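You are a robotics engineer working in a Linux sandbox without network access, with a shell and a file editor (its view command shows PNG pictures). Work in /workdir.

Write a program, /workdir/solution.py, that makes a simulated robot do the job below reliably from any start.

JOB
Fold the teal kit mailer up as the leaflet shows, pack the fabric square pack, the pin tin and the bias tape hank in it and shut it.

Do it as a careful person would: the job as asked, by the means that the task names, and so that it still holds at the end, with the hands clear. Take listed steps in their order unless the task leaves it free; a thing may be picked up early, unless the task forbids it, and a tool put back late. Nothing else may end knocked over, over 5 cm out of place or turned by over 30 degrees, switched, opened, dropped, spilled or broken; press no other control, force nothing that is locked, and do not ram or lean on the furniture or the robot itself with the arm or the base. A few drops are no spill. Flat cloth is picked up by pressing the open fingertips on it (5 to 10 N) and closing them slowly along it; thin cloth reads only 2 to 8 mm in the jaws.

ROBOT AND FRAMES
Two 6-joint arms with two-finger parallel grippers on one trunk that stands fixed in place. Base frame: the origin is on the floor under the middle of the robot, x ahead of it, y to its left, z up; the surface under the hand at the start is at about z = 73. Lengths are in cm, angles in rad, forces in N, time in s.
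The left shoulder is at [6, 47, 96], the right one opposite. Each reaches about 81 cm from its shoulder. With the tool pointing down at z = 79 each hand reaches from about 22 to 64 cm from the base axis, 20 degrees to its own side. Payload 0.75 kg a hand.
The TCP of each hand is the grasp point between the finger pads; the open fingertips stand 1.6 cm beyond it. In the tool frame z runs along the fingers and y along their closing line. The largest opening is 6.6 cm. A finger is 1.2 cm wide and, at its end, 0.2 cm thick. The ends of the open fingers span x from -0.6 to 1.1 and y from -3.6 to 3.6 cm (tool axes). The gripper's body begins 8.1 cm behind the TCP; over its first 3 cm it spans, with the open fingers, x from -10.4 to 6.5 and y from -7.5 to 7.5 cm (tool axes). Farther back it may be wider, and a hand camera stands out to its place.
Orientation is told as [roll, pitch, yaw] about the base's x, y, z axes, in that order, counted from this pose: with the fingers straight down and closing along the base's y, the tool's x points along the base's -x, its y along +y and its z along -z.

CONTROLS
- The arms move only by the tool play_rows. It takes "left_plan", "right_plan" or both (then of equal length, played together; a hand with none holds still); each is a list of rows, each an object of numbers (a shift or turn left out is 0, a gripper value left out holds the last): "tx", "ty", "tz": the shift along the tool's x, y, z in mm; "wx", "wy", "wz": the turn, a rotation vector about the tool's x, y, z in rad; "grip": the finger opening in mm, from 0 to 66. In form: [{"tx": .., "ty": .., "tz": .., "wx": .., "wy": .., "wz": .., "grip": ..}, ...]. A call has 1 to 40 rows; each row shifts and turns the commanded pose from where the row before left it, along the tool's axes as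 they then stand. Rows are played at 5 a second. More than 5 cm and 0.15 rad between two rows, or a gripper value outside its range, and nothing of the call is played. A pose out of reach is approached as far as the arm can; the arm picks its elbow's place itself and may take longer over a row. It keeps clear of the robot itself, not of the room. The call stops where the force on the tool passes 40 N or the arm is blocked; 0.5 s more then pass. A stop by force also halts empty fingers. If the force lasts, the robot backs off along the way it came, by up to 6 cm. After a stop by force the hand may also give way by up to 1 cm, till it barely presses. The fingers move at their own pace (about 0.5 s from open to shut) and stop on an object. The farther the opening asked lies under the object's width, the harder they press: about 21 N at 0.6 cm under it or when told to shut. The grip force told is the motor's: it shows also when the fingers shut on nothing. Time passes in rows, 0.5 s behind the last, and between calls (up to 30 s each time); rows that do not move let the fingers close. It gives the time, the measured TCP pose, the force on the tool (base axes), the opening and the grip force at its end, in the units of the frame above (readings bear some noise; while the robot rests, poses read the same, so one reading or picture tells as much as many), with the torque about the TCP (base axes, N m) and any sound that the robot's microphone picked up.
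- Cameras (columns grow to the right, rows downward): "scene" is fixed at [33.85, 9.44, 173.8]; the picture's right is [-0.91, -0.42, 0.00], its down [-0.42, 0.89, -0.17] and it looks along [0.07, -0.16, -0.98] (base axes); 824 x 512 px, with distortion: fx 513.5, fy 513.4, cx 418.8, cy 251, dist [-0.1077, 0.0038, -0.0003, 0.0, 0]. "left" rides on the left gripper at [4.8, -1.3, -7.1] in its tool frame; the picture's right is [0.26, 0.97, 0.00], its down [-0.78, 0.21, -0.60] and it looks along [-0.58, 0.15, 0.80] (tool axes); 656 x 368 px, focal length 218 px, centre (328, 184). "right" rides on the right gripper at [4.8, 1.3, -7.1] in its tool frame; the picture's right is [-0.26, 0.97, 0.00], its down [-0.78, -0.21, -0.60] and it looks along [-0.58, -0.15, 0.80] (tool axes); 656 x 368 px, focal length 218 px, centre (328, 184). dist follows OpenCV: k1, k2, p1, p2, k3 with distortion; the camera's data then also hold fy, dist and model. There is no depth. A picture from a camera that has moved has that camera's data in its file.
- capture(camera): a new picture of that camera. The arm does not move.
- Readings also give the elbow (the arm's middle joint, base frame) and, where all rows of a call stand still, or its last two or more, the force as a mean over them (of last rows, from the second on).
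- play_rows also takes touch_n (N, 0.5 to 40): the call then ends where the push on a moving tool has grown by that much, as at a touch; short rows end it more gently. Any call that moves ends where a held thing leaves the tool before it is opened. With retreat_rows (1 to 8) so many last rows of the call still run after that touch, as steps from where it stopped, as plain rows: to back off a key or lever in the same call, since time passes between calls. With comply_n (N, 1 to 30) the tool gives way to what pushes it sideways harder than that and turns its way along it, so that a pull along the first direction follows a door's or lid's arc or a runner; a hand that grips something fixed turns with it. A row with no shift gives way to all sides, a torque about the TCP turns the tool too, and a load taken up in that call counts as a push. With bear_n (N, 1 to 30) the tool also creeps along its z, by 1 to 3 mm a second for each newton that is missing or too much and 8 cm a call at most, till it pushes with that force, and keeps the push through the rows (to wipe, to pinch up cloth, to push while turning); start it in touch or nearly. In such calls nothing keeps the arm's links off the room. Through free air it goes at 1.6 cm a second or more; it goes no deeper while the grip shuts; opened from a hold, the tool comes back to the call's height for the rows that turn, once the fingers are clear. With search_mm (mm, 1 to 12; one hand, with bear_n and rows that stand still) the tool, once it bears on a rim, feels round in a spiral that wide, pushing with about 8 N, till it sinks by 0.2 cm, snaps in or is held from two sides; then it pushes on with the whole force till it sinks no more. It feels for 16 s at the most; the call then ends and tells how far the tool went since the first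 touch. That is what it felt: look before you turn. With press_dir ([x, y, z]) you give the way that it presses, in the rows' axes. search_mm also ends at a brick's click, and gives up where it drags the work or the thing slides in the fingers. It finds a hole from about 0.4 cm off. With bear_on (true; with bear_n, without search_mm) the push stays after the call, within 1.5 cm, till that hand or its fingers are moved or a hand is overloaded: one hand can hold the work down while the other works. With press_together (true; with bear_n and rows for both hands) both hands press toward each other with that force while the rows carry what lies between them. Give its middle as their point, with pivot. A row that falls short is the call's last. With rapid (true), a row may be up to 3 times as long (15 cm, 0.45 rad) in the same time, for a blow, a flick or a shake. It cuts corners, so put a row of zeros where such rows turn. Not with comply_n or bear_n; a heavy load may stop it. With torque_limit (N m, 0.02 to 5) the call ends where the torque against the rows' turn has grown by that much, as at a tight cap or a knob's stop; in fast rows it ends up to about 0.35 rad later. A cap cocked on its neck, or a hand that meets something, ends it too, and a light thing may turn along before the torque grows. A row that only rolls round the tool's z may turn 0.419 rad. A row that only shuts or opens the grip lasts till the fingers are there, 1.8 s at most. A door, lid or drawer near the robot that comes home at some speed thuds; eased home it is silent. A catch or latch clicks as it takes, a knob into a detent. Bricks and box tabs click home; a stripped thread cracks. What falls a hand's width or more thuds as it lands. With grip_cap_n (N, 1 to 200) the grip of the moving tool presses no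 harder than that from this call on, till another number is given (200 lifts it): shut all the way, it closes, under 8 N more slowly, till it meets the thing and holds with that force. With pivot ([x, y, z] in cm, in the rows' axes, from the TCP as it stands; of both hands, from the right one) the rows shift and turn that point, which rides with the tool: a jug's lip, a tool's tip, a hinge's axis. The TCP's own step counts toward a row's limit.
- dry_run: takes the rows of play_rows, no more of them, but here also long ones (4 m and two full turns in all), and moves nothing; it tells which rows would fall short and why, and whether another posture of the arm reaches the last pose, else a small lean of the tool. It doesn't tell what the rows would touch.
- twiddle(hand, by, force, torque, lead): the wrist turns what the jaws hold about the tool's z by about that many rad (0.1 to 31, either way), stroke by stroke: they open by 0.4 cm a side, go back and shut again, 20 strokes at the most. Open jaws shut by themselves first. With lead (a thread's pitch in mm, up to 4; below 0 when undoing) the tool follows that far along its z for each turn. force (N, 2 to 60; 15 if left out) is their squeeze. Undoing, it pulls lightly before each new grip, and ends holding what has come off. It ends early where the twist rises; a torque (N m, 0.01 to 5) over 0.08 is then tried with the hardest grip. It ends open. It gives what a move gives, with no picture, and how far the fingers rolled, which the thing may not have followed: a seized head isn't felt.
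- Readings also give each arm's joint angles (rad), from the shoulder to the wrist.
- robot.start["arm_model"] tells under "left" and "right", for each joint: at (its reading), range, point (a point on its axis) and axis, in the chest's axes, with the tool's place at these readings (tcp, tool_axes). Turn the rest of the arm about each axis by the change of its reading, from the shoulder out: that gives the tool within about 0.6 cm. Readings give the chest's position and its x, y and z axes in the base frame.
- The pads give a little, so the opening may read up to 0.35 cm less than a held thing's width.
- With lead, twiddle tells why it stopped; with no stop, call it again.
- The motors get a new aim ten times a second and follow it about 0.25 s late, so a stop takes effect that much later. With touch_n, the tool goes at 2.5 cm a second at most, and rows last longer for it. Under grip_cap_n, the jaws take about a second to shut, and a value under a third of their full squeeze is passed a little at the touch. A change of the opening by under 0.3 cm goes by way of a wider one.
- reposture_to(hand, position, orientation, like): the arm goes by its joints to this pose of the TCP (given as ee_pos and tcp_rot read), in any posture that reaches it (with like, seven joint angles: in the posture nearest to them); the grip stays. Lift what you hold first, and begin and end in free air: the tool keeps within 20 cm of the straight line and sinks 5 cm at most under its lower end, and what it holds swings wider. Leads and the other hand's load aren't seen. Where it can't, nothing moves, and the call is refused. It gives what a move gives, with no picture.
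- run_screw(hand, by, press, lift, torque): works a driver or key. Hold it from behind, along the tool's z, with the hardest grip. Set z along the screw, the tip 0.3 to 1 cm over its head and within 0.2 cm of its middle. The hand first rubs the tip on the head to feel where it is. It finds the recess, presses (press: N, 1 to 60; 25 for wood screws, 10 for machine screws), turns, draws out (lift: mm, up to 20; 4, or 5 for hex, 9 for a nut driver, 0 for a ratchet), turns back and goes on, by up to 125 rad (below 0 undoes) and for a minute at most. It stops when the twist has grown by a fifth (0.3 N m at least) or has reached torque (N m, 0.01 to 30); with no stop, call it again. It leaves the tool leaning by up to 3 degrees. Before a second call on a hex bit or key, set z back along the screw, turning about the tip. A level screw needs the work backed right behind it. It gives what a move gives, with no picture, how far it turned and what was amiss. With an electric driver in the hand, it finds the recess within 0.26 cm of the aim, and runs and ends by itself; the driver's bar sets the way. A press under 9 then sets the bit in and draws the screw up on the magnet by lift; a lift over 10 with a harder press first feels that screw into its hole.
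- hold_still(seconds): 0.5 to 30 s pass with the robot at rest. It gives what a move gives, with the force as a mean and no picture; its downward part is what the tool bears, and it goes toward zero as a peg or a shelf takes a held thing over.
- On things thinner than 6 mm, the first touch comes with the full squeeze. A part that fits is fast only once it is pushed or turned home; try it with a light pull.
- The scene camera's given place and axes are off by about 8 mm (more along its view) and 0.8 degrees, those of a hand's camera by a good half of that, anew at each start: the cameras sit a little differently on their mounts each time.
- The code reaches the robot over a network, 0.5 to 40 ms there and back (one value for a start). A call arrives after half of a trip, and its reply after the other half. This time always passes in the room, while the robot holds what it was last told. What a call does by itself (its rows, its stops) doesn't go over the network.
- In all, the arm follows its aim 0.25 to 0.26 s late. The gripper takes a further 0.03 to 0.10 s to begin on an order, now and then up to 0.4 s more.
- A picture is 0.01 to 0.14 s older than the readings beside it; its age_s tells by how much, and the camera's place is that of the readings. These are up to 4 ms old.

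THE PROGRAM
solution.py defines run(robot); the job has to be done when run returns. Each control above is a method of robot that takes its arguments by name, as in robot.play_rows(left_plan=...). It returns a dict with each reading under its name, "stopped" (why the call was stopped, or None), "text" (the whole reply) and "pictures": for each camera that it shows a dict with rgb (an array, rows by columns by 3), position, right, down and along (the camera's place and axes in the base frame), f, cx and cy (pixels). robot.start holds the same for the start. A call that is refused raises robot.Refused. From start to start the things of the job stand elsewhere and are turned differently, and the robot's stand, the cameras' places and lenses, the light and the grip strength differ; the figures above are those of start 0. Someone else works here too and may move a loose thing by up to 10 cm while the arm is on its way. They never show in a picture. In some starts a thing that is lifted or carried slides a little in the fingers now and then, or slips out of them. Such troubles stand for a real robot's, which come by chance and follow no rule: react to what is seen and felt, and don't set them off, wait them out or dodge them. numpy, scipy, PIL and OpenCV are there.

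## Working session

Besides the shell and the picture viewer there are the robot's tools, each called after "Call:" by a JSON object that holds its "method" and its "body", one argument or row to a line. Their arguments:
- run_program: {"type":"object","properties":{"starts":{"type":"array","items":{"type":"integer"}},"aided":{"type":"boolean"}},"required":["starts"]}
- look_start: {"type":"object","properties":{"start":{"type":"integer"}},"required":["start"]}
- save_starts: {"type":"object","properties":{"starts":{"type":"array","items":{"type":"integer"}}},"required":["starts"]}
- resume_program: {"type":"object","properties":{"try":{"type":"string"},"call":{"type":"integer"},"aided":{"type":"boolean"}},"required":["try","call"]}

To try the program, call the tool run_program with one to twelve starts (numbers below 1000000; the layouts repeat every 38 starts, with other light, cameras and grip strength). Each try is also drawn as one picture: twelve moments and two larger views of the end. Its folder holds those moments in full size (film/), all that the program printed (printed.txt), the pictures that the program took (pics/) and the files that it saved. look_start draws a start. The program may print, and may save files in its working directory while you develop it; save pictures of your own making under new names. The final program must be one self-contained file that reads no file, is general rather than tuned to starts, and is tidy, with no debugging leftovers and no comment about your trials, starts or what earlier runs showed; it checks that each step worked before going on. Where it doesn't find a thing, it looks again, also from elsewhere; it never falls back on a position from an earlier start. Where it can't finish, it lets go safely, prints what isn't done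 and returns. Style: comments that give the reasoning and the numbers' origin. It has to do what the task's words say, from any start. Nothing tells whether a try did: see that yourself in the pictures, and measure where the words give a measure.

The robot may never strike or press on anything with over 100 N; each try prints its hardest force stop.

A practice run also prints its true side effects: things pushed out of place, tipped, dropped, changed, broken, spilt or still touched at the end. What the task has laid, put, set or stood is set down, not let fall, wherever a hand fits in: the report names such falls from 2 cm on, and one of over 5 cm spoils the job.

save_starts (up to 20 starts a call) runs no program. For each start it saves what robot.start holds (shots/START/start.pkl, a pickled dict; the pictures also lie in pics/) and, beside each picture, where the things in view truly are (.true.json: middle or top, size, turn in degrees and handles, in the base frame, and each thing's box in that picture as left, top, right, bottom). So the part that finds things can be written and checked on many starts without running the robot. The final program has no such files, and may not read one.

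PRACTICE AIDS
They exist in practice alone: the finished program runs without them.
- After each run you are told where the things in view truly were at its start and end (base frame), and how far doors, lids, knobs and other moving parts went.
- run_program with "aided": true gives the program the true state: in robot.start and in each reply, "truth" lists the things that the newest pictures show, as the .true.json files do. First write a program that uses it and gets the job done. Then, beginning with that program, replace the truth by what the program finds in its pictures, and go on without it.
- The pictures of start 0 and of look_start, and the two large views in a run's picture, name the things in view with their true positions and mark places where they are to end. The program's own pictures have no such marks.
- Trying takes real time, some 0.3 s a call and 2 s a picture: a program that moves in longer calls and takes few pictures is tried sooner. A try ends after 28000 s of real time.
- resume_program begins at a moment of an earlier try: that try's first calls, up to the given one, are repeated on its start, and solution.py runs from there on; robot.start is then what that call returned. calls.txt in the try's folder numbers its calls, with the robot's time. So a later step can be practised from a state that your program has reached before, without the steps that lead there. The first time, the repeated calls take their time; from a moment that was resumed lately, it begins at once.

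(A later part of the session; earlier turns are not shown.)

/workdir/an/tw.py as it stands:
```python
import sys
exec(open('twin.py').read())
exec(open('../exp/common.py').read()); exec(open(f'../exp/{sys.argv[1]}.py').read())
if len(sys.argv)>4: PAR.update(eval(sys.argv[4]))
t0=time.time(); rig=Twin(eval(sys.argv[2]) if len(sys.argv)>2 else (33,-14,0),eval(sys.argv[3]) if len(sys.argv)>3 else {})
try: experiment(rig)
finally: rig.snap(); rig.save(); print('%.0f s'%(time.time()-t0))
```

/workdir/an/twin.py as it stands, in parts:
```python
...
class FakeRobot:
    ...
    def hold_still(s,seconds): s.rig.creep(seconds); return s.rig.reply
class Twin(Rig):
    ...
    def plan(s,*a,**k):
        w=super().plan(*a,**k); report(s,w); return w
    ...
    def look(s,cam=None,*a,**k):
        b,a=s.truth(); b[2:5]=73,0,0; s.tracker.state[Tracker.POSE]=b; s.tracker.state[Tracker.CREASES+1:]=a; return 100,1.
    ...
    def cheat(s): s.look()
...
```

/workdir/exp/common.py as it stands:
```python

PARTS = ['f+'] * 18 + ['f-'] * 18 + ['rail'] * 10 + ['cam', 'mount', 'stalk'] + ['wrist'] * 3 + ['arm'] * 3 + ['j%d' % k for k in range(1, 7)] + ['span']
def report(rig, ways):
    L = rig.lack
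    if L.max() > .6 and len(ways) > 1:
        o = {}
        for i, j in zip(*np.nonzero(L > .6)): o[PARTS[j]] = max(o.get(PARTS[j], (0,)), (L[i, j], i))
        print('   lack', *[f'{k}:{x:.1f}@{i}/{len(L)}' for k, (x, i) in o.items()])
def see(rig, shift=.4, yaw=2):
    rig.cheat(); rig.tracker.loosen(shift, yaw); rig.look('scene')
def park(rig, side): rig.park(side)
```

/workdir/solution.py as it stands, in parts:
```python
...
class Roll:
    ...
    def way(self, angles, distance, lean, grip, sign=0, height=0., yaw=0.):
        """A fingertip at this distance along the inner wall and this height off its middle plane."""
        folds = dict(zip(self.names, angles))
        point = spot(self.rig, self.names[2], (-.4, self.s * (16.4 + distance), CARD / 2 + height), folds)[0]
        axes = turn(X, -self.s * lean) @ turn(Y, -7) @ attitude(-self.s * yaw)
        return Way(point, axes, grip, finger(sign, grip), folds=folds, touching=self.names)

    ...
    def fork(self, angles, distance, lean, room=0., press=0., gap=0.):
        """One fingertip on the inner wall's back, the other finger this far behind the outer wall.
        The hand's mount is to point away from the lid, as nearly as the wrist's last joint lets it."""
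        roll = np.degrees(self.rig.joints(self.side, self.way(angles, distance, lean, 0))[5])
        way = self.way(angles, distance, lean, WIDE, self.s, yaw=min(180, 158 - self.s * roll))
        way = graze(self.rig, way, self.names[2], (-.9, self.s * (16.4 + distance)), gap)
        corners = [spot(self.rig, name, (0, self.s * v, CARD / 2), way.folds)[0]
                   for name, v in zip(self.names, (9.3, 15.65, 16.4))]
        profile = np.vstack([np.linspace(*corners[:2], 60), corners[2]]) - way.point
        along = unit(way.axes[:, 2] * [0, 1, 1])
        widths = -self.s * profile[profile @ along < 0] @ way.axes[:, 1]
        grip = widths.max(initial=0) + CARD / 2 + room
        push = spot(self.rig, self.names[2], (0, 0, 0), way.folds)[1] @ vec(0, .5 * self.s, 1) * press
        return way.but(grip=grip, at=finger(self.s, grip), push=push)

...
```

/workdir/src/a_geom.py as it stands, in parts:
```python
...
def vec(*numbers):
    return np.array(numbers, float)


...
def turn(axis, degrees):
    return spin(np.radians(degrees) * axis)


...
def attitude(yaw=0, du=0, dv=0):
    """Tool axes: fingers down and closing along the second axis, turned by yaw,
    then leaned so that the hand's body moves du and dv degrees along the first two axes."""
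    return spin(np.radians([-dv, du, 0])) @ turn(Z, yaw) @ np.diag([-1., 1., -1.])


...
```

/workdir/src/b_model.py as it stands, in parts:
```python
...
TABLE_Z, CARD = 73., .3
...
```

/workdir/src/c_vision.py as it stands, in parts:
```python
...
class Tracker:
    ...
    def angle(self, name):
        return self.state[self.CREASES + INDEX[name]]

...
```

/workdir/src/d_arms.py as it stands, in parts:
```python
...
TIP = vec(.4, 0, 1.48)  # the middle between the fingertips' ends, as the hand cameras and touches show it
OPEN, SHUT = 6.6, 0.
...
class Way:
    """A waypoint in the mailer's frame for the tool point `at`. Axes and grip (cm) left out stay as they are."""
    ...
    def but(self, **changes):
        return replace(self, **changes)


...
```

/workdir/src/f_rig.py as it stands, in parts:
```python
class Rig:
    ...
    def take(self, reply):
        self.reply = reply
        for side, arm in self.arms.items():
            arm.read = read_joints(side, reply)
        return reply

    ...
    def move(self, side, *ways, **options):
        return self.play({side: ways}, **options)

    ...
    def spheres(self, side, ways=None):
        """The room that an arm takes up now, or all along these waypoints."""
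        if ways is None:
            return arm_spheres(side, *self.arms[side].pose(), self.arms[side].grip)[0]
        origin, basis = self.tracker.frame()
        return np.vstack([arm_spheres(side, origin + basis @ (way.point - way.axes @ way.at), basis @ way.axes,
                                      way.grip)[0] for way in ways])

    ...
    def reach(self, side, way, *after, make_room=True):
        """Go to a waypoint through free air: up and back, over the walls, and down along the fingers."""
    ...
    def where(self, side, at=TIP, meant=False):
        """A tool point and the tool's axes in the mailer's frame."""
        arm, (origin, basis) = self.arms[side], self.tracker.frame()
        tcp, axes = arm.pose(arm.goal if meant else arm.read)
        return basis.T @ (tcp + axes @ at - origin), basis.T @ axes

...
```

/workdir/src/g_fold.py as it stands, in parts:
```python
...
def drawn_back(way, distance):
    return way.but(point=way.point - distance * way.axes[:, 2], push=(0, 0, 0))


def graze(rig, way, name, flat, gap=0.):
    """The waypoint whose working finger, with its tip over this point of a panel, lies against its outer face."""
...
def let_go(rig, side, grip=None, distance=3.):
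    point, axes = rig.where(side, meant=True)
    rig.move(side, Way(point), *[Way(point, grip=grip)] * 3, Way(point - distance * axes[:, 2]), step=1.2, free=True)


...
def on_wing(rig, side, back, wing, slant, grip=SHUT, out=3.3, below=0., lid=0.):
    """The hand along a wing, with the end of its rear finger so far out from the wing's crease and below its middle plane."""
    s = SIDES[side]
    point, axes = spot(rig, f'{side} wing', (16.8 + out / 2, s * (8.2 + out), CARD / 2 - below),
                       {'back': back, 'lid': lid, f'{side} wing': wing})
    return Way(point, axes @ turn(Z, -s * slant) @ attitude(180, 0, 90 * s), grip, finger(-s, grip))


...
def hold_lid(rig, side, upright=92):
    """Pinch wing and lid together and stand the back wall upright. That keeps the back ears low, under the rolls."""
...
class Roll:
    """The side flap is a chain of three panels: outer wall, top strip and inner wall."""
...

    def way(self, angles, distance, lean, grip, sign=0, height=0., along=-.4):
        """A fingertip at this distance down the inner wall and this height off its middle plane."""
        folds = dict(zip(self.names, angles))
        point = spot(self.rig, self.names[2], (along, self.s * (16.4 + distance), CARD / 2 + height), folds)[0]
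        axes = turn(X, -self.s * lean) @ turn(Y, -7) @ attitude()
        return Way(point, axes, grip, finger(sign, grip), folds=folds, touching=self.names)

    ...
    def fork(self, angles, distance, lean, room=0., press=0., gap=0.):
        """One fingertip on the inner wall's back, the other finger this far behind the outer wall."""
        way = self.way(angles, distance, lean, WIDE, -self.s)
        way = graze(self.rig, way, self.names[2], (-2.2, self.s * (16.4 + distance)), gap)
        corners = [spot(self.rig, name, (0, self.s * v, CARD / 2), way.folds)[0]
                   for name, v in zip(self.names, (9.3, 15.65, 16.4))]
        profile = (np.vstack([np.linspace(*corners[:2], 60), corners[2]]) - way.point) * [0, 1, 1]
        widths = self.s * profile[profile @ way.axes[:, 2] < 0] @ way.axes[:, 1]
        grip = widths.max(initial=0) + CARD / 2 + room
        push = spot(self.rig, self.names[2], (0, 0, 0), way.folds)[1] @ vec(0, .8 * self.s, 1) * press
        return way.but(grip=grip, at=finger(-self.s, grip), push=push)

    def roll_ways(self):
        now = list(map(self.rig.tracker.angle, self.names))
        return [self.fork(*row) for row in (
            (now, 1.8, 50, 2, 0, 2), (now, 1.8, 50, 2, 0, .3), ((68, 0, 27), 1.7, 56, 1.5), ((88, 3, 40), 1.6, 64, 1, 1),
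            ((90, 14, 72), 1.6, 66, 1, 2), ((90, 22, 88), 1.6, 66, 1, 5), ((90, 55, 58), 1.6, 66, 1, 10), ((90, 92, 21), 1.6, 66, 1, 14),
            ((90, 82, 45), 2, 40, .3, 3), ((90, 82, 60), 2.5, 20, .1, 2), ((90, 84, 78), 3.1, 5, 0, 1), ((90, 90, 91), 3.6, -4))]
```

```bash
cd /workdir; python - <<'E'
s=open('src/g_fold.py').read()
i=s.index('    def roll_ways(self')
s=s[:i]+'''    def pressing(self, angles, distance, lean, press=0., gap=0.):
        """The back of the shut fingers on the inner wall's back."""
        way = graze(self.rig, self.way(angles, distance, lean, SHUT), self.names[2], (-.4, self.s * (16.4 + distance)), gap)
        return way.but(push=press * vec(0, -.5 * self.s, -1))

    def crease_ways(self):
        now = list(map(self.rig.tracker.angle, self.names))
        out = [self.pressing(*row) for row in (
            (now, 1.7, 52, 0, 2), (now, 1.7, 52, 0, .3), ((68, 0, 27), 1.6, 56), ((87, 3, 40), 1.5, 60, 1),
            ((90, 15, 60), 1.5, 62, 2), ((90, 25, 72), 1.5, 62, 5), ((90, 55, 45), 1.5, 62, 10), ((90, 88, 12), 1.5, 62, 14))]
        return out, [self.pressing(*row) for row in (((88, 55, 40), 1.5, 62), ((70, 52, 35), 1.5, 56), ((50, 50, 30), 1.5, 52, 0, 2))]

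    def close_ways(self):
        outer, top, inner = map(self.rig.tracker.angle, self.names)
        return [self.fork(*row) for row in (
            ((outer, top, inner), 4.6, 52, .8, 0, .3), ((70, top, inner), 4, 40), ((90, top + 3, inner + 3), 3.2, 28, .1),
            ((90, 72, 55), 3, 16, .1, 1), ((90, 82, 72), 3.2, 6, .1, 1), ((90, 90, 91), 3.6, -4))]
'''
s=s.replace("vec(0, .8 * self.s, 1) * press","vec(0, .5 * self.s, 1) * press")
open('src/g_fold.py','w').write(s)
E
cat > exp/e27.py <<'E'
def steps(rig, side, ways, n):
    for k in range(0, len(ways), n): rig.move(side, *ways[k:k + n], step=1.2)
def experiment(rig):
    R, L = 'right', 'left'; rig.cheat(); roll = Roll(rig, R); rig.chunk = 1
    if not rig.arms[L].push.any(): see(rig); hold_lid(rig, L, 88); see(rig)
    out, back = roll.crease_ways(); rig.plan(R, out, rig.spheres(L)); rig.reach(R, out[0]); rig.look(R); out, back = roll.crease_ways(); steps(rig, R, out[1:-3], 1)
    rig.move(L, on_wing(rig, L, 92, 0, 22, out=-1).but(push=-8 * Z))
    steps(rig, R, out[-3:], 1); rig.take(rig.robot.hold_still(seconds=8)); rig.move(R, *back, step=1.2, free=True)
    rig.move(L, on_wing(rig, L, 93, 0, 22, out=-1, lid=-20).but(push=-8 * Z), step=1); see(rig); rig.cheat()
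    ways = roll.close_ways(); rig.plan(R, ways, rig.spheres(L)); rig.reach(R, drawn_back(ways[0], 3)); steps(rig, R, ways, 1)
    w = ways[-1]; w = w.but(grip=SHUT, at=TIP, point=w.point + w.axes @ (TIP - w.at))
    rig.move(R, *[w] * 4, grip_cap_n=10); rig.move(R, w.but(push=-8 * Z)); rig.move(R, w.but(push=-16 * Z))
    rig.look(R); rig.move(R, w, grip_cap_n=200)
    for g in (2, 3.5): rig.move(R, *[w.but(grip=g)] * 2)
E
cd an; python tw.py e27 "(36.5,-15,-6)" "{'front':86,'back':77,'left back ear':80,'right back ear':78,'left front ear':75,'right front ear':83,'right outer':47,'right inner':23,'left inner':31,'right wing':10}" | sed 's/l.f>L l.f>LW//' | tail -22
```

```text
8 r -0.4,-8.9,8.5 F -0,-0,1 RFE=90 RBE=90 RO=88 RT=3 RI=30   r.f>RI 
9 r -0.4,-8.0,8.0 F -0,-3,3 RT=14 RI=52   r.f>RI 
10 l 5.4,7.3,10.7 F 2,1,7 B=90 RW=6   r.f>RI 
11 r -0.4,-7.5,7.4 F -0,-3,5 RT=21 RI=74   r.f>RI 
12 r -0.4,-7.0,6.9 F -0,-3,7 RT=73 RI=42 RW=10   r.f>RI r.f>RT 
13 r -0.4,-6.8,6.6 F 0,-5,13 RT=95 RI=36   r.f>RT 
14 r 1.5,-12.3,7.6 F 0,-0,0 RFE=83 RO=49 RT=54 RI=42 RW=5   r.f>RI r.f>RT 
15 l 6.8,7.2,10.5 F 2,0,6 B=83 L=-10 RBE=80 RO=45 RT=48 RI=36 RW=10 |35.6 -14.9 -0.0 y-6 t0|   
16 r -2.3,-13.5,11.0 F -0,0,-0 B=69 L=4 |33.9 -14.8 -0.0 y-6 t0|   
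17 r -1.9,-11.1,9.2 F 0,0,-0   
18 r -2.2,-7.9,9.2 F -0,-2,4 RBE=88 RO=38 RT=71 RI=46 |33.8 -14.6 -0.0 y-6 t0|   r.f>RI 
19 r -2.3,-6.0,8.1 F -1,-4,9 F=91 B=66 L=7 RFE=88 RBE=115 RO=43 RT=79 RI=43 |33.4 -13.8 0.0 y-8 t0|   r.f>RI 
20 r -2.6,-6.7,6.2 F -4,-6,12 LW=4 RBE=96 RO=31 RT=89 RI=38 |33.5 -13.0 0.1 y-10 t1|   r.f>RI 
21 r -2.2,-7.1,3.9 F 0,-1,1 F=86 LW=1 RFE=95 RBE=92 RO=21 RT=82 RI=74 |33.2 -14.1 0.1 y-7 t0|   r.f>RI 
22 r -2.2,-8.4,3.0 F 0,0,1 RFE=90 RI=80 |33.5 -14.4 0.0 y-6 t0|   r.f>RFE r.f>RI 
23 r -2.2,-9.0,3.1 F 1,0,1 RBE=88 RO=18 RT=78 RI=83   r.f>RFE r.f>RI 
24 r -2.0,-9.1,2.6 F 2,0,4 F=92 RI=89   r.f>RFE r.f>RI 
25 r -2.0,-9.1,2.4 F 2,0,10   r.f>RFE r.f>RI 
26 r -1.9,-8.9,3.0 F 3,2,1 B=56 L=15 LW=4 |31.9 -14.1 0.3 y-10 t2|   r.f>RFE r.f>RI 
27 r -2.2,-9.1,3.0 F 0,0,1 F=87 B=66 L=7 LW=0 RO=21 RI=85 |33.5 -14.6 -0.0 y-6 t0|   r.f>RI 
28 r -2.2,-9.0,3.0 F 0,0,1   r.f>RI 
27 s
```

```bash
cd /workdir; python - <<'E'
s=open('src/g_fold.py').read()
s=s.replace("height=0., along=-.4):","height=0.):").replace("(along, self.s * (16.4 + distance), CARD / 2 + height)","(-.4, self.s * (16.4 + distance), CARD / 2 + height)")
s=s.replace("turn(X, -self.s * lean) @ turn(Y, -7) @ attitude()","turn(X, -self.s * lean) @ turn(Y, np.interp(lean, (-4, 16), (-14, -7))) @ attitude()")
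s=s.replace("(-2.2, self.s * (16.4 + distance))","(-2.6, self.s * (16.4 + distance))")
i=s.index('    def close_ways(self')
s=s[:i]+'''    def close_ways(self):
        outer = self.rig.tracker.angle(self.names[0]) + 6
        return [self.fork(*row) for row in (
            ((outer, 60, 100 - outer), 4, 50, .7), ((72, 60, 42), 3.7, 40), ((90, 60, 42), 3.2, 27, .1),
            ((90, 72, 55), 3, 16, .1, 1), ((90, 82, 72), 3.2, 6, .1, 1), ((90, 90, 91), 3.5, -4))]
'''
open('src/g_fold.py','w').write(s)
s=open('exp/e27.py').read()
s=s.replace("rig.move(L, on_wing(rig, L, 93, 0, 22, out=-1, lid=-20).but(push=-8 * Z), step=1)","rig.move(L, on_wing(rig, L, 92, 0, 22, out=-1).but(push=-14 * Z), on_wing(rig, L, 93, 0, 22, out=-1, lid=-14).but(push=-14 * Z), step=1)").replace("drawn_back(ways[0], 3)","drawn_back(ways[0], 4.5)")
open('exp/e27.py','w').write(s)
E
cd an; python tw.py e27 "(36.5,-15,-6)" "{'front':86,'back':77,'left back ear':80,'right back ear':78,'left front ear':75,'right front ear':83,'right outer':47,'right inner':23,'left inner':31,'right wing':10}" | sed 's/l.f>L l.f>LW//' | tail -16
```

```text
14 r 1.5,-12.3,7.6 F 0,-0,0 RFE=83 RO=49 RT=54 RI=42 RW=5   r.f>RI r.f>RT 
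15 l 6.3,7.3,10.6 F 1,1,13 L=-12 RO=44 RT=48 RI=36 RW=10   
16 r -3.1,-12.8,10.2 F -0,0,-0   
17 r -2.6,-9.4,7.4 F -0,0,0 RO=50 RT=61 RI=48   r.f>RI 
18 r -2.6,-7.2,7.4 F -0,-1,0 RFE=87 RO=72 RT=57 RI=45   r.f>RI r.f>RO 
19 r -2.6,-5.6,6.5 F -0,-1,1 RO=88   r.f>RI r.f>RO 
20 r -2.6,-6.2,5.1 F -0,-1,1 RT=71 RI=56   r.f>RI r.f>RO 
21 r -2.6,-7.0,3.9 F 0,0,2 RT=83 RI=69   r.f>RI r.f>RO 
22 r -2.6,-8.4,3.2 F 0,-0,2 RFE=90 RT=90 RI=91   r.f>RI r.f>RO 
23 r -2.6,-9.0,3.2 F 0,0,2 RI=94   r.f>RI r.f>RO 
24 r -2.6,-9.0,3.2 F 0,0,10   r.f>RI r.f>RO 
25 r -2.6,-9.1,2.8 F 0,-0,13 RT=105 RI=76   r.f>RI r.f>RO 
26 r -2.6,-9.0,3.0 F -0,0,-0 |36.3 -14.9 0.1 y-6 t1|   r.f>RI r.f>RO 
27 r -2.6,-9.0,3.1 F 0,1,0 RT=87 RI=84   r.f>RI 
28 r -2.6,-9.0,3.1 F 0,1,1 RT=83 RI=78   r.f>RI 
29 s
```

```bash
cd /workdir; cat build.py; python build.py e27 066_start12 174
```

```text
"""build.py exp [run call]: solution.py = library + dev hooks + experiment"""
import sys,glob,pickle
src=''.join(open(f).read() for f in sorted(glob.glob('/workdir/src/[a-w]_*.py')))
cp=''
if len(sys.argv)>2:
    cp=pickle.load(open(glob.glob(f'/workdir/runs/{sys.argv[2]}*')[0]+'/marks.pkl','rb'))[int(sys.argv[3])]
src+=f'CHECKPOINT = {cp!r}\n'+open('/workdir/src/x_dev.py').read()+open('/workdir/exp/common.py').read()+open(f'/workdir/exp/{sys.argv[1]}.py').read()
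compile(src,'s','exec'); open('/workdir/solution.py','w').write(src)
```

Call:
{"method": "resume_program", "body": {
  "try": "066_start12",
  "call": 174,
  "aided": true
}}

```text
start 12: the program ran to its end; ended at 655 s after 28 calls; force stops 0; side effects: kit box lid is still touched; kit box right inner is still touched; picture: runs/067_start12/film.png
truly, at the start (base frame, cm): teal kit mailer middle [38.2, -12.3, 73.1], turned -102.0 degrees; fabric square pack middle [55.6, 26.0, 74.2], turned 121.0 degrees; teal kit mailer inside top [38.6, -12.4, 73.3], turned -102.0 degrees; pin tin middle [48.5, 22.8, 74.2], turned 112.0 degrees; bias tape hank middle [42.2, 18.7, 74.2], turned 120.0 degrees; teal kit mailer front wall middle [29.6, -10.5, 73.1], turned to 0.0 degrees (shut 90.0, open 0.0); notions tray middle [49.0, 22.6, 73.6], turned 117.0 degrees; teal kit mailer left front ear middle [32.1, 0.7, 73.1], turned to -0.0 degrees (shut 90.0, open 0.0); teal kit mailer left outer wall middle [40.8, -0.1, 73.1], turned to -0.0 degrees (shut 90.0, open 0.0); teal kit mailer right front ear middle [27.3, -21.7, 73.1], turned to -0.0 degrees (shut 90.0, open 0.0); teal kit mailer left inner wall middle [42.3, 6.6, 73.1], turned to 0.0 degrees (shut 90.0, open 0.0); teal kit mailer back wall middle [46.8, -14.2, 73.1], turned to -0.0 degrees (shut 90.0, open 0.0); teal kit mailer right outer wall middle [35.5, -24.6, 73.1], turned to -0.0 degrees (shut 90.0, open 0.0); teal kit mailer left wall top middle [41.6, 3.3, 73.1], turned to 0.0 degrees (shut 90.0, open 0.0); teal kit mailer left back ear middle [49.1, -2.9, 73.1], turned to 0.0 degrees (shut 90.0, open 0.0); teal kit mailer right wall top middle [34.8, -28.0, 73.1], turned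 to 0.0 degrees (shut 90.0, open 0.0)
truly, at the end (base frame, cm): teal kit mailer middle [36.4, -14.2, 73.2], turned -93.0 degrees; fabric square pack middle [55.6, 26.0, 74.2], turned 121.0 degrees; teal kit mailer inside top [36.8, -14.3, 73.4], turned -93.0 degrees; pin tin middle [48.5, 22.8, 74.2], turned 112.0 degrees; teal kit mailer right front ear middle [32.4, -23.0, 76.6], turned to 89.5 degrees (shut 90.0, open 0.0); teal kit mailer left lid wing middle [44.7, -4.2, 84.8], turned to 0.1 degrees (shut 90.0, open 0.0); teal kit mailer right inner wall middle [35.9, -22.9, 76.7], turned to 109.2 degrees (shut 90.0, open 0.0); teal kit mailer right outer wall middle [35.9, -23.6, 76.4], turned to 89.8 degrees (shut 90.0, open 0.0); teal kit mailer right wall top middle [35.9, -23.2, 79.6], turned to 69.4 degrees (shut 90.0, open 0.0); teal kit mailer right back ear middle [39.5, -23.5, 76.5], turned to 89.5 degrees (shut 90.0, open 0.0); teal kit mailer left back ear middle [40.6, -5.0, 76.5], turned to 80.0 degrees (shut 90.0, open 0.0); teal kit mailer lid middle [44.0, -14.7, 84.8], turned to -3.2 degrees (shut 90.0, open 0.0); teal kit mailer front wall middle [30.4, -13.9, 76.4], turned to 83.0 degrees (shut 90.0, open 0.0); teal kit mailer back wall middle [42.5, -14.6, 76.3], turned to 82.4 degrees (shut 90.0, open 0.0); teal kit mailer right lid wing middle [43.1, -25.2, 84.9], turned to 7.1 degrees (shut 90.0, open 0.0); teal kit mailer tuck flap middle [45.7, -14.8, 92.9], turned to 0.2 degrees (shut 90.0, open 0.0)
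truly, parts that move: teal kit mailer front wall turns from 90 (shut) to 0 (open) degrees: 0 at the start, 0 to 144.1 on the way, 83 at the end; teal kit mailer left front ear turns from 90 (shut) to 0 (open) degrees: -0 at the start, -17.1 to 129.8 on the way, 76.2 at the end; teal kit mailer left outer wall turns from 90 (shut) to 0 (open) degrees: -0 at the start, -0.2 to 0.3 on the way, 0.3 at the end; teal kit mailer right front ear turns from 90 (shut) to 0 (open) degrees: -0 at the start, -17.1 to 136.9 on the way, 89.5 at the end; teal kit mailer left inner wall turns from 90 (shut) to 0 (open) degrees: 0 at the start, 0 to 30.4 on the way, 30.3 at the end; teal kit mailer back wall turns from 90 (shut) to 0 (open) degrees: -0 at the start, -0 to 90 on the way, 82.4 at the end; teal kit mailer right outer wall turns from 90 (shut) to 0 (open) degrees: -0 at the start, -0 to 90.4 on the way, 89.8 at the end; teal kit mailer left wall top turns from 90 (shut) to 0 (open) degrees: 0 at the start, -0.2 to 0 on the way, -0.2 at the end
175 r -0.1,-16.4,5.1 e 0.2,0.1,0.1 F -4,-2,4 g0.00 H -1,1,12 |36.4 -15.0 0.1 y-4 t0| RI=23 RO=44 LBE=80 L=2 RFE=82 RBE=82 RW=11 B=86 LFE=76 
176 look r 30 0.86 [ 36.5 -14.5  -3.4] F=86 B=85 L=3 LFE=76 LBE=80 LI=31 RFE=81 RBE=80 RO=45 RI=23 RW=10 / |36.4 -15.0 0.1 y-4 t0| RI=23 RO=44 LBE=80 L=2 RFE=82 RBE=82 RW=11 B=86 LFE=76 
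177 r -0.4,-15.5,6.2 e -0.0,-0.1,-0.1 F 6,-0,-7 g0.00 H -1,1,12 
178 r -0.4,-12.3,8.4 e -0.0,-0.2,0.0 F -1,-2,-7 g0.00 H -1,1,12 RI=27 RO=68 RFE=86 RBE=86 
179 r -0.3,-9.1,8.6 e 0.1,-0.2,0.0 F -5,-4,5 g0.00 H -1,1,13 RI=36 RT=3 RO=88 RFE=89 RBE=89 
180 r -0.4,-8.1,8.0 e 0.0,-0.3,0.0 F -6,-6,7 g0.00 H -1,1,13 RT=12 RI=58 RO=90 F=84 
181 l 5.3,7.3,10.7 e -0.0,0.1,-0.1 F 8,-8,2 g0.17 H -4,-4,6 |36.3 -14.7 0.0 y-4 t0| RT=10 RW=8 B=90 
182 r -0.3,-7.6,7.4 e 0.1,-0.1,-0.0 F -4,-3,10 g0.00 H 10,-8,1 RT=15 RI=80 
183 r -0.3,-7.2,7.1 e 0.1,-0.1,-0.0 F -2,-6,14 g0.00 H 7,-8,2 RT=44 RI=54 
184 r -0.3,-7.0,6.7 e 0.1,0.0,-0.1 F -3,-5,20 g0.00 H 8,-7,1 RT=88 RI=39 
186 r 1.5,-12.5,7.6 e 0.0,-0.2,-0.0 F -3,-1,-7 g0.00 H 5,-4,3 RT=59 RI=41 RO=50 RBE=87 RFE=82 
187 l 6.8,7.3,10.6 e 0.7,0.1,-0.1 F -4,2,17 g0.17 RT=54 RI=39 RBE=82 L=-5 B=84 
188 look s 217 0.77 [ 36.4 -14.5  -2.6] F=88 B=85 L=-5 LFE=76 LBE=80 LI=31 RFE=81 RBE=82 RO=52 RT=55 RI=39 RW=8 / |36.4 -14.6 0.1 y-3 t0| RT=54 RI=39 RO=50 RBE=82 RW=7 LBE=80 RFE=82 L=-5 B=84 LFE=76 
189 r -3.2,-12.2,10.7 e -0.1,-0.1,0.0 F 1,-0,5 g5.66 H -4,1,16 
190 r -2.6,-8.5,7.6 e -0.0,0.1,-0.2 F -6,-4,6 g5.70 H -4,1,16 RT=64 RI=45 RO=54 
191 r -2.7,-7.2,7.1 e -0.1,-0.0,-0.3 F -1,-3,-4 g4.74 H -2,0,16 RFE=86 RO=70 RBE=86 
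192 r -2.6,-5.5,6.2 e -0.0,0.0,-0.2 F -1,-2,-5 g4.48 H -2,0,16 RT=62 RFE=90 RO=90 RBE=90 
193 r -2.8,-5.8,5.1 e -0.2,0.3,0.0 F -5,-4,3 g3.57 H -2,2,16 |36.3 -14.4 0.1 y-3 t1| RT=70 RI=59 B=82 
194 r -2.7,-6.6,3.8 e -0.1,0.4,0.0 F -6,-5,3 g2.62 H 1,0,17 RT=76 RI=78 
195 r -2.5,-7.6,3.4 e 0.1,0.9,0.4 F -7,-4,10 g1.56 H 0,3,17 RI=93 
196 r -2.5,-8.2,3.5 e 0.1,0.9,0.4 F -5,-3,9 g1.56 H 0,1,16 
197 r -2.5,-8.2,3.4 e 0.1,0.8,0.3 F 1,3,20 g1.56 H 1,1,17 
198 r -2.6,-8.2,3.3 e 0.0,0.9,0.2 F 5,7,20 g1.61 H -1,1,16 
199 look r 19 0.61 [ 36.4 -14.5  -2.6] F=88 B=85 L=-5 LFE=76 LBE=80 LI=31 RFE=81 RBE=82 RO=52 RT=55 RI=39 RW=8 / |36.4 -14.3 0.0 y-3 t0| RFE=90 RI=94 RO=90 RT=76 RBE=90 LBE=80 L=-4 F=83 B=83 RW=7 
200 r -2.6,-8.5,3.2 e -0.0,0.5,0.1 F 0,0,-6 g0.90 H 0,-0,17 RI=110 RT=70 
201 r -2.6,-8.6,3.2 e -0.0,0.5,0.1 F -0,2,-6 g2.00 H 1,-0,17 
202 r -2.5,-8.7,3.2 e 0.1,0.4,0.1 F 2,1,-5 g3.48 H 1,0,16
```

```bash
cd /workdir; tail -6 runs/067_start12/calls.txt | cut -c1-300; grep -n -i "click\|sound" runs/067_start12/printed.txt | head; ls runs/067_start12/film runs/067_start12/pics
```

```text
197 650.5 s play_rows
198 651.4 s play_rows
199 651.4 s capture
200 653.0 s play_rows
201 654.1 s play_rows
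202 655.2 s play_rows
runs/067_start12/film:
00_419s.png
01_451s.png
02_479s.png
03_479s.png
04_509s.png
05_537s.png
06_571s.png
07_602s.png
08_616s.png
09_616s.png
10_640s.png
11_655s.png

runs/067_start12/pics:
225_scene.json
225_scene.png
227_right.json
227_right.png
239_scene.json
239_scene.png
250_right.json
250_right.png
```

View /workdir/runs/067_start12/film.png

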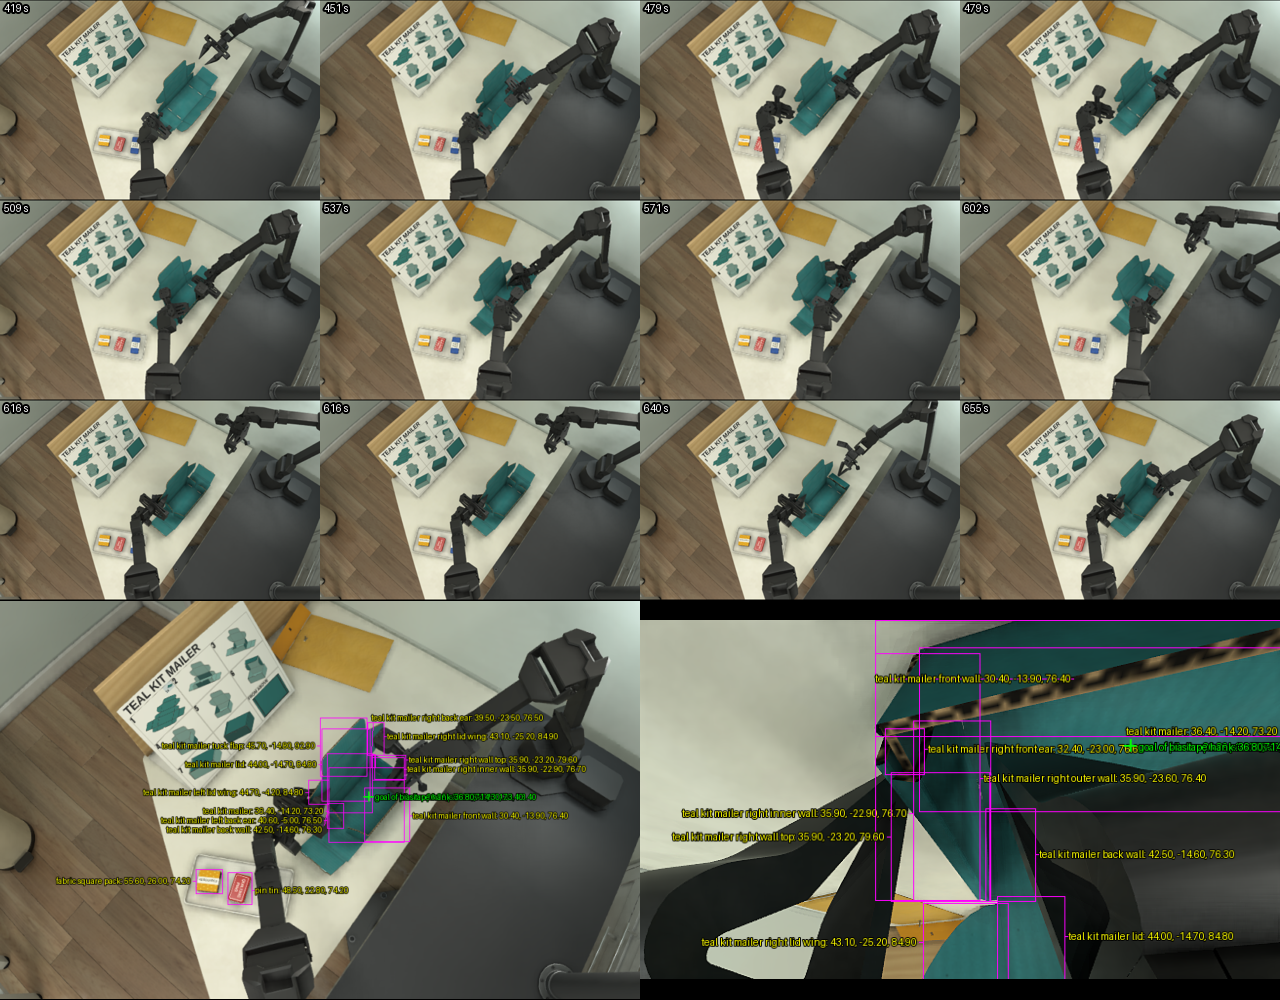

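```bash
cd /workdir; cat > exp/e28.py <<'E'
def experiment(rig):
    R, L = 'right', 'left'; rig.strict = False
    print(rig.reply['text'])
    p, A = rig.where(R, meant=True)
    rig.move(R, *[Way(p, grip=5.5)] * 3); rig.look(R)
    rig.move(R, Way(p + 6 * Z), step=1); rig.look(R)
    let_go(rig, L, 4, 6); rig.look(R); rig.look(L)
E
python build.py e28 067_start12 202
```

```text
(no output)
```

Call:
{"method": "resume_program", "body": {
  "try": "067_start12",
  "call": 202,
  "aided": true
}}

```text
start 12: the program ran to its end; ended at 662 s after 7 calls; force stops 0; side effects: none; picture: runs/068_start12/film.png
truly, at the start (base frame, cm): teal kit mailer middle [38.2, -12.3, 73.1], turned -102.0 degrees; fabric square pack middle [55.6, 26.0, 74.2], turned 121.0 degrees; teal kit mailer inside top [38.6, -12.4, 73.3], turned -102.0 degrees; pin tin middle [48.5, 22.8, 74.2], turned 112.0 degrees; bias tape hank middle [42.2, 18.7, 74.2], turned 120.0 degrees; teal kit mailer front wall middle [29.6, -10.5, 73.1], turned to 0.0 degrees (shut 90.0, open 0.0); notions tray middle [49.0, 22.6, 73.6], turned 117.0 degrees; teal kit mailer left front ear middle [32.1, 0.7, 73.1], turned to -0.0 degrees (shut 90.0, open 0.0); teal kit mailer left outer wall middle [40.8, -0.1, 73.1], turned to -0.0 degrees (shut 90.0, open 0.0); teal kit mailer right front ear middle [27.3, -21.7, 73.1], turned to -0.0 degrees (shut 90.0, open 0.0); teal kit mailer left inner wall middle [42.3, 6.6, 73.1], turned to 0.0 degrees (shut 90.0, open 0.0); teal kit mailer back wall middle [46.8, -14.2, 73.1], turned to -0.0 degrees (shut 90.0, open 0.0); teal kit mailer right outer wall middle [35.5, -24.6, 73.1], turned to -0.0 degrees (shut 90.0, open 0.0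); teal kit mailer left wall top middle [41.6, 3.3, 73.1], turned to 0.0 degrees (shut 90.0, open 0.0); teal kit mailer left back ear middle [49.1, -2.9, 73.1], turned to 0.0 degrees (shut 90.0, open 0.0); teal kit mailer right wall top middle [34.8, -28.0, 73.1], turned to 0.0 degrees (shut 90.0, open 0.0)
truly, at the end (base frame, cm): teal kit mailer middle [36.3, -14.3, 73.1], turned -93.0 degrees; fabric square pack middle [55.6, 26.0, 74.2], turned 121.0 degrees; teal kit mailer inside top [36.7, -14.3, 73.3], turned -93.0 degrees; pin tin middle [48.5, 22.8, 74.2], turned 112.0 degrees; bias tape hank middle [42.2, 18.7, 74.2], turned 120.0 degrees; teal kit mailer left lid wing middle [44.6, -4.2, 84.8], turned to 0.1 degrees (shut 90.0, open 0.0); teal kit mailer right inner wall middle [35.7, -24.3, 79.6], turned to 60.7 degrees (shut 90.0, open 0.0); teal kit mailer right wall top middle [35.5, -27.4, 78.4], turned to 52.5 degrees (shut 90.0, open 0.0); teal kit mailer right front ear middle [32.2, -23.4, 76.4], turned to 81.4 degrees (shut 90.0, open 0.0); teal kit mailer right outer wall middle [35.6, -25.6, 75.6], turned to 51.7 degrees (shut 90.0, open 0.0); teal kit mailer right back ear middle [39.5, -23.9, 76.5], turned to 79.3 degrees (shut 90.0, open 0.0); teal kit mailer right lid wing middle [43.2, -25.2, 84.8], turned to 7.1 degrees (shut 90.0, open 0.0); teal kit mailer left back ear middle [40.5, -5.1, 76.5], turned to 80.0 degrees (shut 90.0, open 0.0); teal kit mailer front wall middle [30.2, -13.9, 76.2], turned to 83.0 degrees (shut 90.0, open 0.0); teal kit mailer lid middle [44.0, -14.7, 84.8], turned to -1.6 degrees (shut 90.0, open 0.0); teal kit mailer back wall middle [42.4, -14.6, 76.3], turned to 80.4 degrees (shut 90.0, open 0.0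)
truly, parts that move: teal kit mailer front wall turns from 90 (shut) to 0 (open) degrees: 0 at the start, 0 to 86.1 on the way, 83 at the end; teal kit mailer left front ear turns from 90 (shut) to 0 (open) degrees: -0 at the start, -0 to 76.2 on the way, 76.2 at the end; teal kit mailer left outer wall turns from 90 (shut) to 0 (open) degrees: -0 at the start, -0 to 0.3 on the way, 0.3 at the end; teal kit mailer right front ear turns from 90 (shut) to 0 (open) degrees: -0 at the start, -0 to 90.3 on the way, 81.4 at the end; teal kit mailer left inner wall turns from 90 (shut) to 0 (open) degrees: 0 at the start, 0 to 30.3 on the way, 30.3 at the end; teal kit mailer back wall turns from 90 (shut) to 0 (open) degrees: -0 at the start, -0 to 90 on the way, 80.4 at the end; teal kit mailer right outer wall turns from 90 (shut) to 0 (open) degrees: -0 at the start, -0 to 90.4 on the way, 51.7 at the end; teal kit mailer left wall top turns from 90 (shut) to 0 (open) degrees: 0 at the start, -0.2 to 0 on the way, -0.2 at the end
t: 655.2
left_ee_pos: [44.81, -5.9, 83.94]
left_tcp_rot: [0.438, 1.164, 1.956]
left_ft_force: [1.0, 0.6, 15.4]
left_mean force: [0.96, 0.08, 16.17]
left_moment: [-0.31, 0.03, -0.12]
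left_grip_width: 0.2
left_finger_force: 26.0
left_joint angles: [0.705, 0.974, 0.0, 1.192, 1.581, 0.864, 1.271]
left_elbow: [27.3, 28.84, 107.86]
right_ee_pos: [33.74, -23.1, 77.77]
right_tcp_rot: [-0.105, -0.262, 0.031]
right_ft_force: [1.4, 1.4, -4.6]
right_mean force: [0.73, 0.89, -5.12]
right_moment: [0.07, 0.02, 0.04]
right_grip_width: 3.47
right_finger_force: 0.0
right_joint angles: [0.853, 0.393, 0.0, 2.135, -0.499, 0.571, 1.251]
right_elbow: [17.35, -34.32, 121.15]
right joints allow a turn about the tool's z of: [1.745, -4.189]
chest position: [0.0, -0.02, 96.01]
chest axes: [[1.0, 0.0, 0.0002], [0.0, 1.0, 0.0], [-0.0002, 0.0, 1.0]]
203 r -2.6,-8.6,3.2 e 0.0,0.5,0.2 F -0,-1,-4 g5.49 H 1,0,17 |36.4 -14.2 0.1 y-3 t1| RFE=90 RI=109 RO=90 RT=69 RBE=90 LBE=80 L=-3 F=83 B=82 RW=7 
204 look r 16 0.53 [ 36.4 -14.5  -2.6] F=88 B=85 L=-5 LFE=76 LBE=80 LI=31 RFE=81 RBE=82 RO=52 RT=55 RI=39 RW=8 / |36.4 -14.2 0.1 y-3 t1| RFE=90 RI=109 RO=90 RT=69 RBE=90 LBE=80 L=-3 F=83 B=82 RW=7 
205 r -2.8,-8.8,8.9 e -0.2,0.3,-0.2 F -1,-1,-7 g5.49 H 2,1,16 RI=61 RT=52 RFE=81 RO=52 RBE=80 
206 look r 51 0.81 [ 36.2 -13.9  -2.7] F=88 B=85 L=-5 LFE=76 LBE=80 LI=31 RFE=81 RBE=82 RO=52 RT=55 RI=39 RW=7 / |36.4 -14.2 0.1 y-3 t0| RI=61 RT=52 RFE=81 LBE=80 RO=52 L=-3 RBE=80 RW=7 B=81 F=83 
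207 l 7.1,12.1,12.9 e 0.1,-0.0,-0.0 F 10,-8,-7 g3.99 
208 look r 51 0.86 [ 36.2 -13.9  -2.7] F=88 B=85 L=-5 LFE=76 LBE=80 LI=31 RFE=81 RBE=82 RO=51 RT=55 RI=39 RW=7 / |36.3 -14.3 0.0 y-3 t0| RI=61 RT=52 RFE=81 RO=52 RBE=79 RW=7 LBE=80 F=83 L=-2 B=80 
209 look l 75 0.82 [ 36.1 -13.9  -2.8] F=87 B=86 L=-5 LFE=76 LBE=79 LI=31 RFE=81 RBE=82 RO=51 RT=55 RI=39 RW=7 / |36.3 -14.3 0.0 y-3 t0| RI=61 RT=52 RFE=81 RO=52 RBE=79 RW=7 LBE=80 F=83 L=-2 B=80
```

```bash
cd /workdir; ls runs/068_start12/pics; python - <<'E'
import cv2,glob,numpy as np
a=sorted(glob.glob('runs/068_start12/pics/*right.png')); b=sorted(glob.glob('runs/067_start12/pics/*right.png'))
print(a,b)
im=[cv2.imread(f) for f in (b[-1],a[-3],a[-2],a[-1])]
im=[(255*(i/255)**.7).astype(np.uint8) for i in im]
cv2.imwrite('tmp/a.png',np.vstack([np.hstack(im[:2]),np.hstack(im[2:])]))
E
```

```text
258_right.json
258_right.png
260_right.json
260_right.png
262_right.json
262_right.png
263_left.json
263_left.png
['runs/068_start12/pics/258_right.png', 'runs/068_start12/pics/260_right.png', 'runs/068_start12/pics/262_right.png'] ['runs/067_start12/pics/227_right.png', 'runs/067_start12/pics/250_right.png']
```

View /workdir/tmp/a.png

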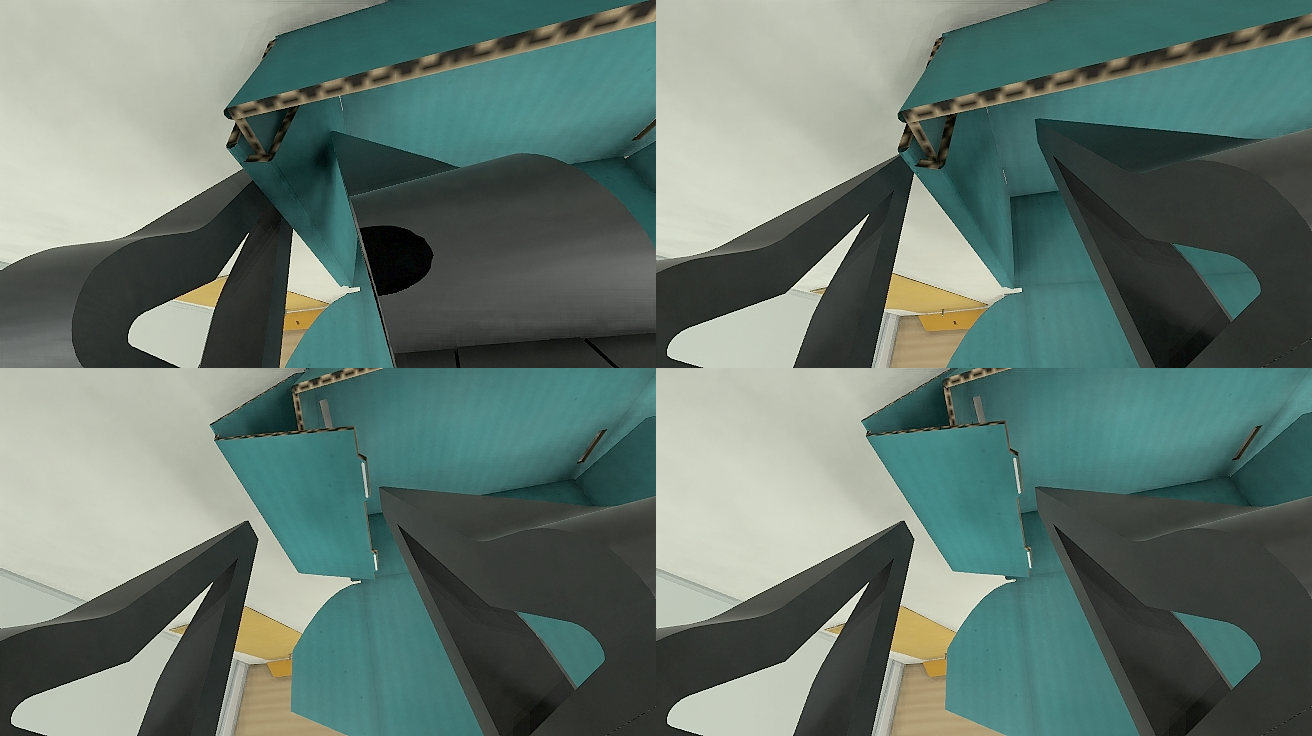

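```bash
cd /workdir; cat > exp/e28.py <<'E'
def experiment(rig):
    R, L = 'right', 'left'; rig.strict = False
    p, A = rig.where(R, meant=True); p = p + .35 * Y
    rig.take(rig.robot.hold_still(seconds=8)); rig.move(R, Way(p, grip=3.5))
    w = on_wing(rig, L, 97, 0, 22, out=-1, lid=-14).but(push=-10 * Z); rig.move(L, w, step=.3)
    rig.move(L, w.but(point=w.point - .4 * X))
    q = p - 1.25 * Y
    rig.move(R, Way(q), Way(q, push=-8 * Y), step=.4)
    for k in (.4, .8, 1.2, 1.6): rig.move(R, Way(q - k * Z, push=-8 * Y), step=.3)
    rig.look(R)
    rig.move(R, Way(q - 1.6 * Z), Way(p - 1.6 * Z), step=.5); rig.move(R, Way(p + 5 * Z), step=1); rig.look(R)
E
python build.py e28 067_start12 202
```

```text
(no output)
```

Call:
{"method": "resume_program", "body": {
  "try": "067_start12",
  "call": 202,
  "aided": true
}}

```text
start 12: the program ran to its end; ended at 676 s after 13 calls; force stops 0; side effects: kit box lid is still touched; picture: runs/069_start12/film.png
truly, at the start (base frame, cm): teal kit mailer middle [38.2, -12.3, 73.1], turned -102.0 degrees; fabric square pack middle [55.6, 26.0, 74.2], turned 121.0 degrees; teal kit mailer inside top [38.6, -12.4, 73.3], turned -102.0 degrees; pin tin middle [48.5, 22.8, 74.2], turned 112.0 degrees; bias tape hank middle [42.2, 18.7, 74.2], turned 120.0 degrees; teal kit mailer front wall middle [29.6, -10.5, 73.1], turned to 0.0 degrees (shut 90.0, open 0.0); notions tray middle [49.0, 22.6, 73.6], turned 117.0 degrees; teal kit mailer left front ear middle [32.1, 0.7, 73.1], turned to -0.0 degrees (shut 90.0, open 0.0); teal kit mailer left outer wall middle [40.8, -0.1, 73.1], turned to -0.0 degrees (shut 90.0, open 0.0); teal kit mailer right front ear middle [27.3, -21.7, 73.1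], turned to -0.0 degrees (shut 90.0, open 0.0); teal kit mailer left inner wall middle [42.3, 6.6, 73.1], turned to 0.0 degrees (shut 90.0, open 0.0); teal kit mailer back wall middle [46.8, -14.2, 73.1], turned to -0.0 degrees (shut 90.0, open 0.0); teal kit mailer right outer wall middle [35.5, -24.6, 73.1], turned to -0.0 degrees (shut 90.0, open 0.0); teal kit mailer left wall top middle [41.6, 3.3, 73.1], turned to 0.0 degrees (shut 90.0, open 0.0); teal kit mailer left back ear middle [49.1, -2.9, 73.1], turned to 0.0 degrees (shut 90.0, open 0.0); teal kit mailer right wall top middle [34.8, -28.0, 73.1], turned to 0.0 degrees (shut 90.0, open 0.0)
truly, at the end (base frame, cm): teal kit mailer middle [35.5, -14.6, 73.2], turned -93.0 degrees; fabric square pack middle [55.6, 26.0, 74.2], turned 121.0 degrees; teal kit mailer inside top [35.9, -14.6, 73.3], turned -93.0 degrees; pin tin middle [48.5, 22.8, 74.2], turned 112.0 degrees; bias tape hank middle [42.2, 18.7, 74.2], turned 120.0 degrees; teal kit mailer left lid wing middle [42.1, -4.3, 84.9], turned to 0.1 degrees (shut 90.0, open 0.0); teal kit mailer right inner wall middle [35.0, -24.6, 79.6], turned to 60.7 degrees (shut 90.0, open 0.0); teal kit mailer right front ear middle [31.4, -23.8, 76.5], turned to 81.5 degrees (shut 90.0, open 0.0); teal kit mailer right wall top middle [34.9, -27.7, 78.5], turned to 53.0 degrees (shut 90.0, open 0.0); teal kit mailer right outer wall middle [35.0, -25.9, 75.7], turned to 52.3 degrees (shut 90.0, open 0.0); teal kit mailer right back ear middle [38.2, -23.9, 76.2], turned to 87.0 degrees (shut 90.0, open 0.0); teal kit mailer right lid wing middle [40.9, -25.3, 85.0], turned to 7.1 degrees (shut 90.0, open 0.0); teal kit mailer left back ear middle [39.1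, -5.3, 76.1], turned to 80.0 degrees (shut 90.0, open 0.0); teal kit mailer lid middle [41.6, -14.9, 84.9], turned to -6.1 degrees (shut 90.0, open 0.0); teal kit mailer front wall middle [29.4, -14.3, 76.3], turned to 82.3 degrees (shut 90.0, open 0.0); teal kit mailer back wall middle [41.1, -14.9, 76.3], turned to 90.3 degrees (shut 90.0, open 0.0)
truly, parts that move: teal kit mailer front wall turns from 90 (shut) to 0 (open) degrees: 0 at the start, 0 to 83 on the way, 82.3 at the end; teal kit mailer left front ear turns from 90 (shut) to 0 (open) degrees: -0 at the start, -0 to 76.1 on the way, 76.1 at the end; teal kit mailer left outer wall turns from 90 (shut) to 0 (open) degrees: -0 at the start, -0 to -0 on the way, -0 at the end; teal kit mailer right front ear turns from 90 (shut) to 0 (open) degrees: -0 at the start, -0 to 89.5 on the way, 81.5 at the end; teal kit mailer left inner wall turns from 90 (shut) to 0 (open) degrees: 0 at the start, 0 to 0 on the way, 0 at the end; teal kit mailer back wall turns from 90 (shut) to 0 (open) degrees: -0 at the start, -0 to 91.1 on the way, 90.3 at the end; teal kit mailer right outer wall turns from 90 (shut) to 0 (open) degrees: -0 at the start, -0 to 89.8 on the way, 52.3 at the end; teal kit mailer left wall top turns from 90 (shut) to 0 (open) degrees: 0 at the start, 0 to 0 on the way, 0 at the end
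204 r -2.6,-8.4,3.1 e -0.0,0.4,0.1 F -4,-6,3 g3.47 H 1,0,16 |36.4 -14.3 0.1 y-3 t0| RFE=89 RI=92 RO=89 RT=68 RBE=89 LBE=80 L=-3 F=83 B=82 RW=7 
205 l 5.9,7.6,10.6 e 0.5,0.4,-0.1 F 10,-7,4 g0.18 RI=90 B=88 LFE=76 
206 l 5.5,7.6,10.6 e 0.5,0.4,-0.1 F 9,-8,4 g0.18 L=-6 B=91 
207 r -2.9,-10.2,3.0 e -0.3,-0.2,-0.1 F 0,7,3 g3.60 H 6,-6,6 |35.9 -14.9 0.0 y0 t0| RI=100 RT=73 
208 r -2.9,-10.1,2.7 e -0.3,-0.1,0.0 F 1,7,8 g3.60 H 7,-8,6 
209 r -2.9,-10.1,2.3 e -0.3,-0.1,0.1 F 3,8,7 g3.58 H 6,-7,5 
210 r -2.9,-10.1,2.0 e -0.3,-0.1,0.1 F 0,7,8 g3.63 H 6,-7,4 
211 r -2.9,-10.0,1.6 e -0.3,-0.1,0.1 F -2,4,9 g3.62 H 5,-6,5 
212 look r 10 0.67 [ 36.4 -14.5  -2.6] F=88 B=85 L=-5 LFE=76 LBE=80 LI=31 RFE=81 RBE=82 RO=52 RT=55 RI=39 RW=8 / |35.9 -14.9 0.0 y0 t0| RFE=89 RO=89 RI=100 RT=73 RBE=90 LBE=80 L=-6 F=82 B=91 LFE=76 RW=7 
213 r -2.6,-8.6,1.3 e -0.0,0.2,-0.1 F -4,-5,3 g3.50 H 5,-6,5 |35.7 -14.7 0.1 y-1 t0| RI=90 
214 r -2.7,-8.5,7.9 e -0.1,0.2,-0.1 F -0,-1,-7 g3.50 H 5,-5,6 |35.5 -14.6 0.1 y-3 t0| RI=61 RFE=82 RT=53 RO=52 RBE=87 
215 look r 17 0.94 [ 36.4 -14.5  -2.6] F=88 B=85 L=-5 LFE=76 LBE=80 LI=31 RFE=81 RBE=82 RO=52 RT=55 RI=39 RW=8 / |35.5 -14.6 0.1 y-3 t0| RI=61 RFE=82 RT=53 RO=52 RBE=87 RW=7 LBE=80 L=-6 F=82 B=90 LFE=76
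```

```bash
cd /workdir; cat > exp/e28.py <<'E'
def experiment(rig):
    R, L = 'right', 'left'; rig.strict = False
    w = on_wing(rig, L, 97, 0, 22, out=-1, lid=-14).but(push=-10 * Z); rig.move(L, w.but(point=w.point - .4 * X), step=.3)
    A = turn(X, -4) @ turn(Y, -15) @ attitude(); w = Way((-2.6, -8.65, 2.8), A, SHUT)
    rig.move(R, w.but(grip=2.2, point=w.point + .6 * Y), *[w] * 3, step=.5)
    for f in (12, 22, 32): rig.move(R, w.but(push=-f * Z), w.but(push=-f * Z))
    rig.look(R)
    rig.move(R, *[w.but(push=-20 * Z)] * 3, grip_cap_n=8)
    p = rig.where(R)[0]; rig.move(R, *[Way(p, grip=4)] * 3, grip_cap_n=200); rig.take(rig.robot.hold_still(seconds=10)); rig.look(R)
E
python build.py e28 067_start12 194
```

```text
(no output)
```

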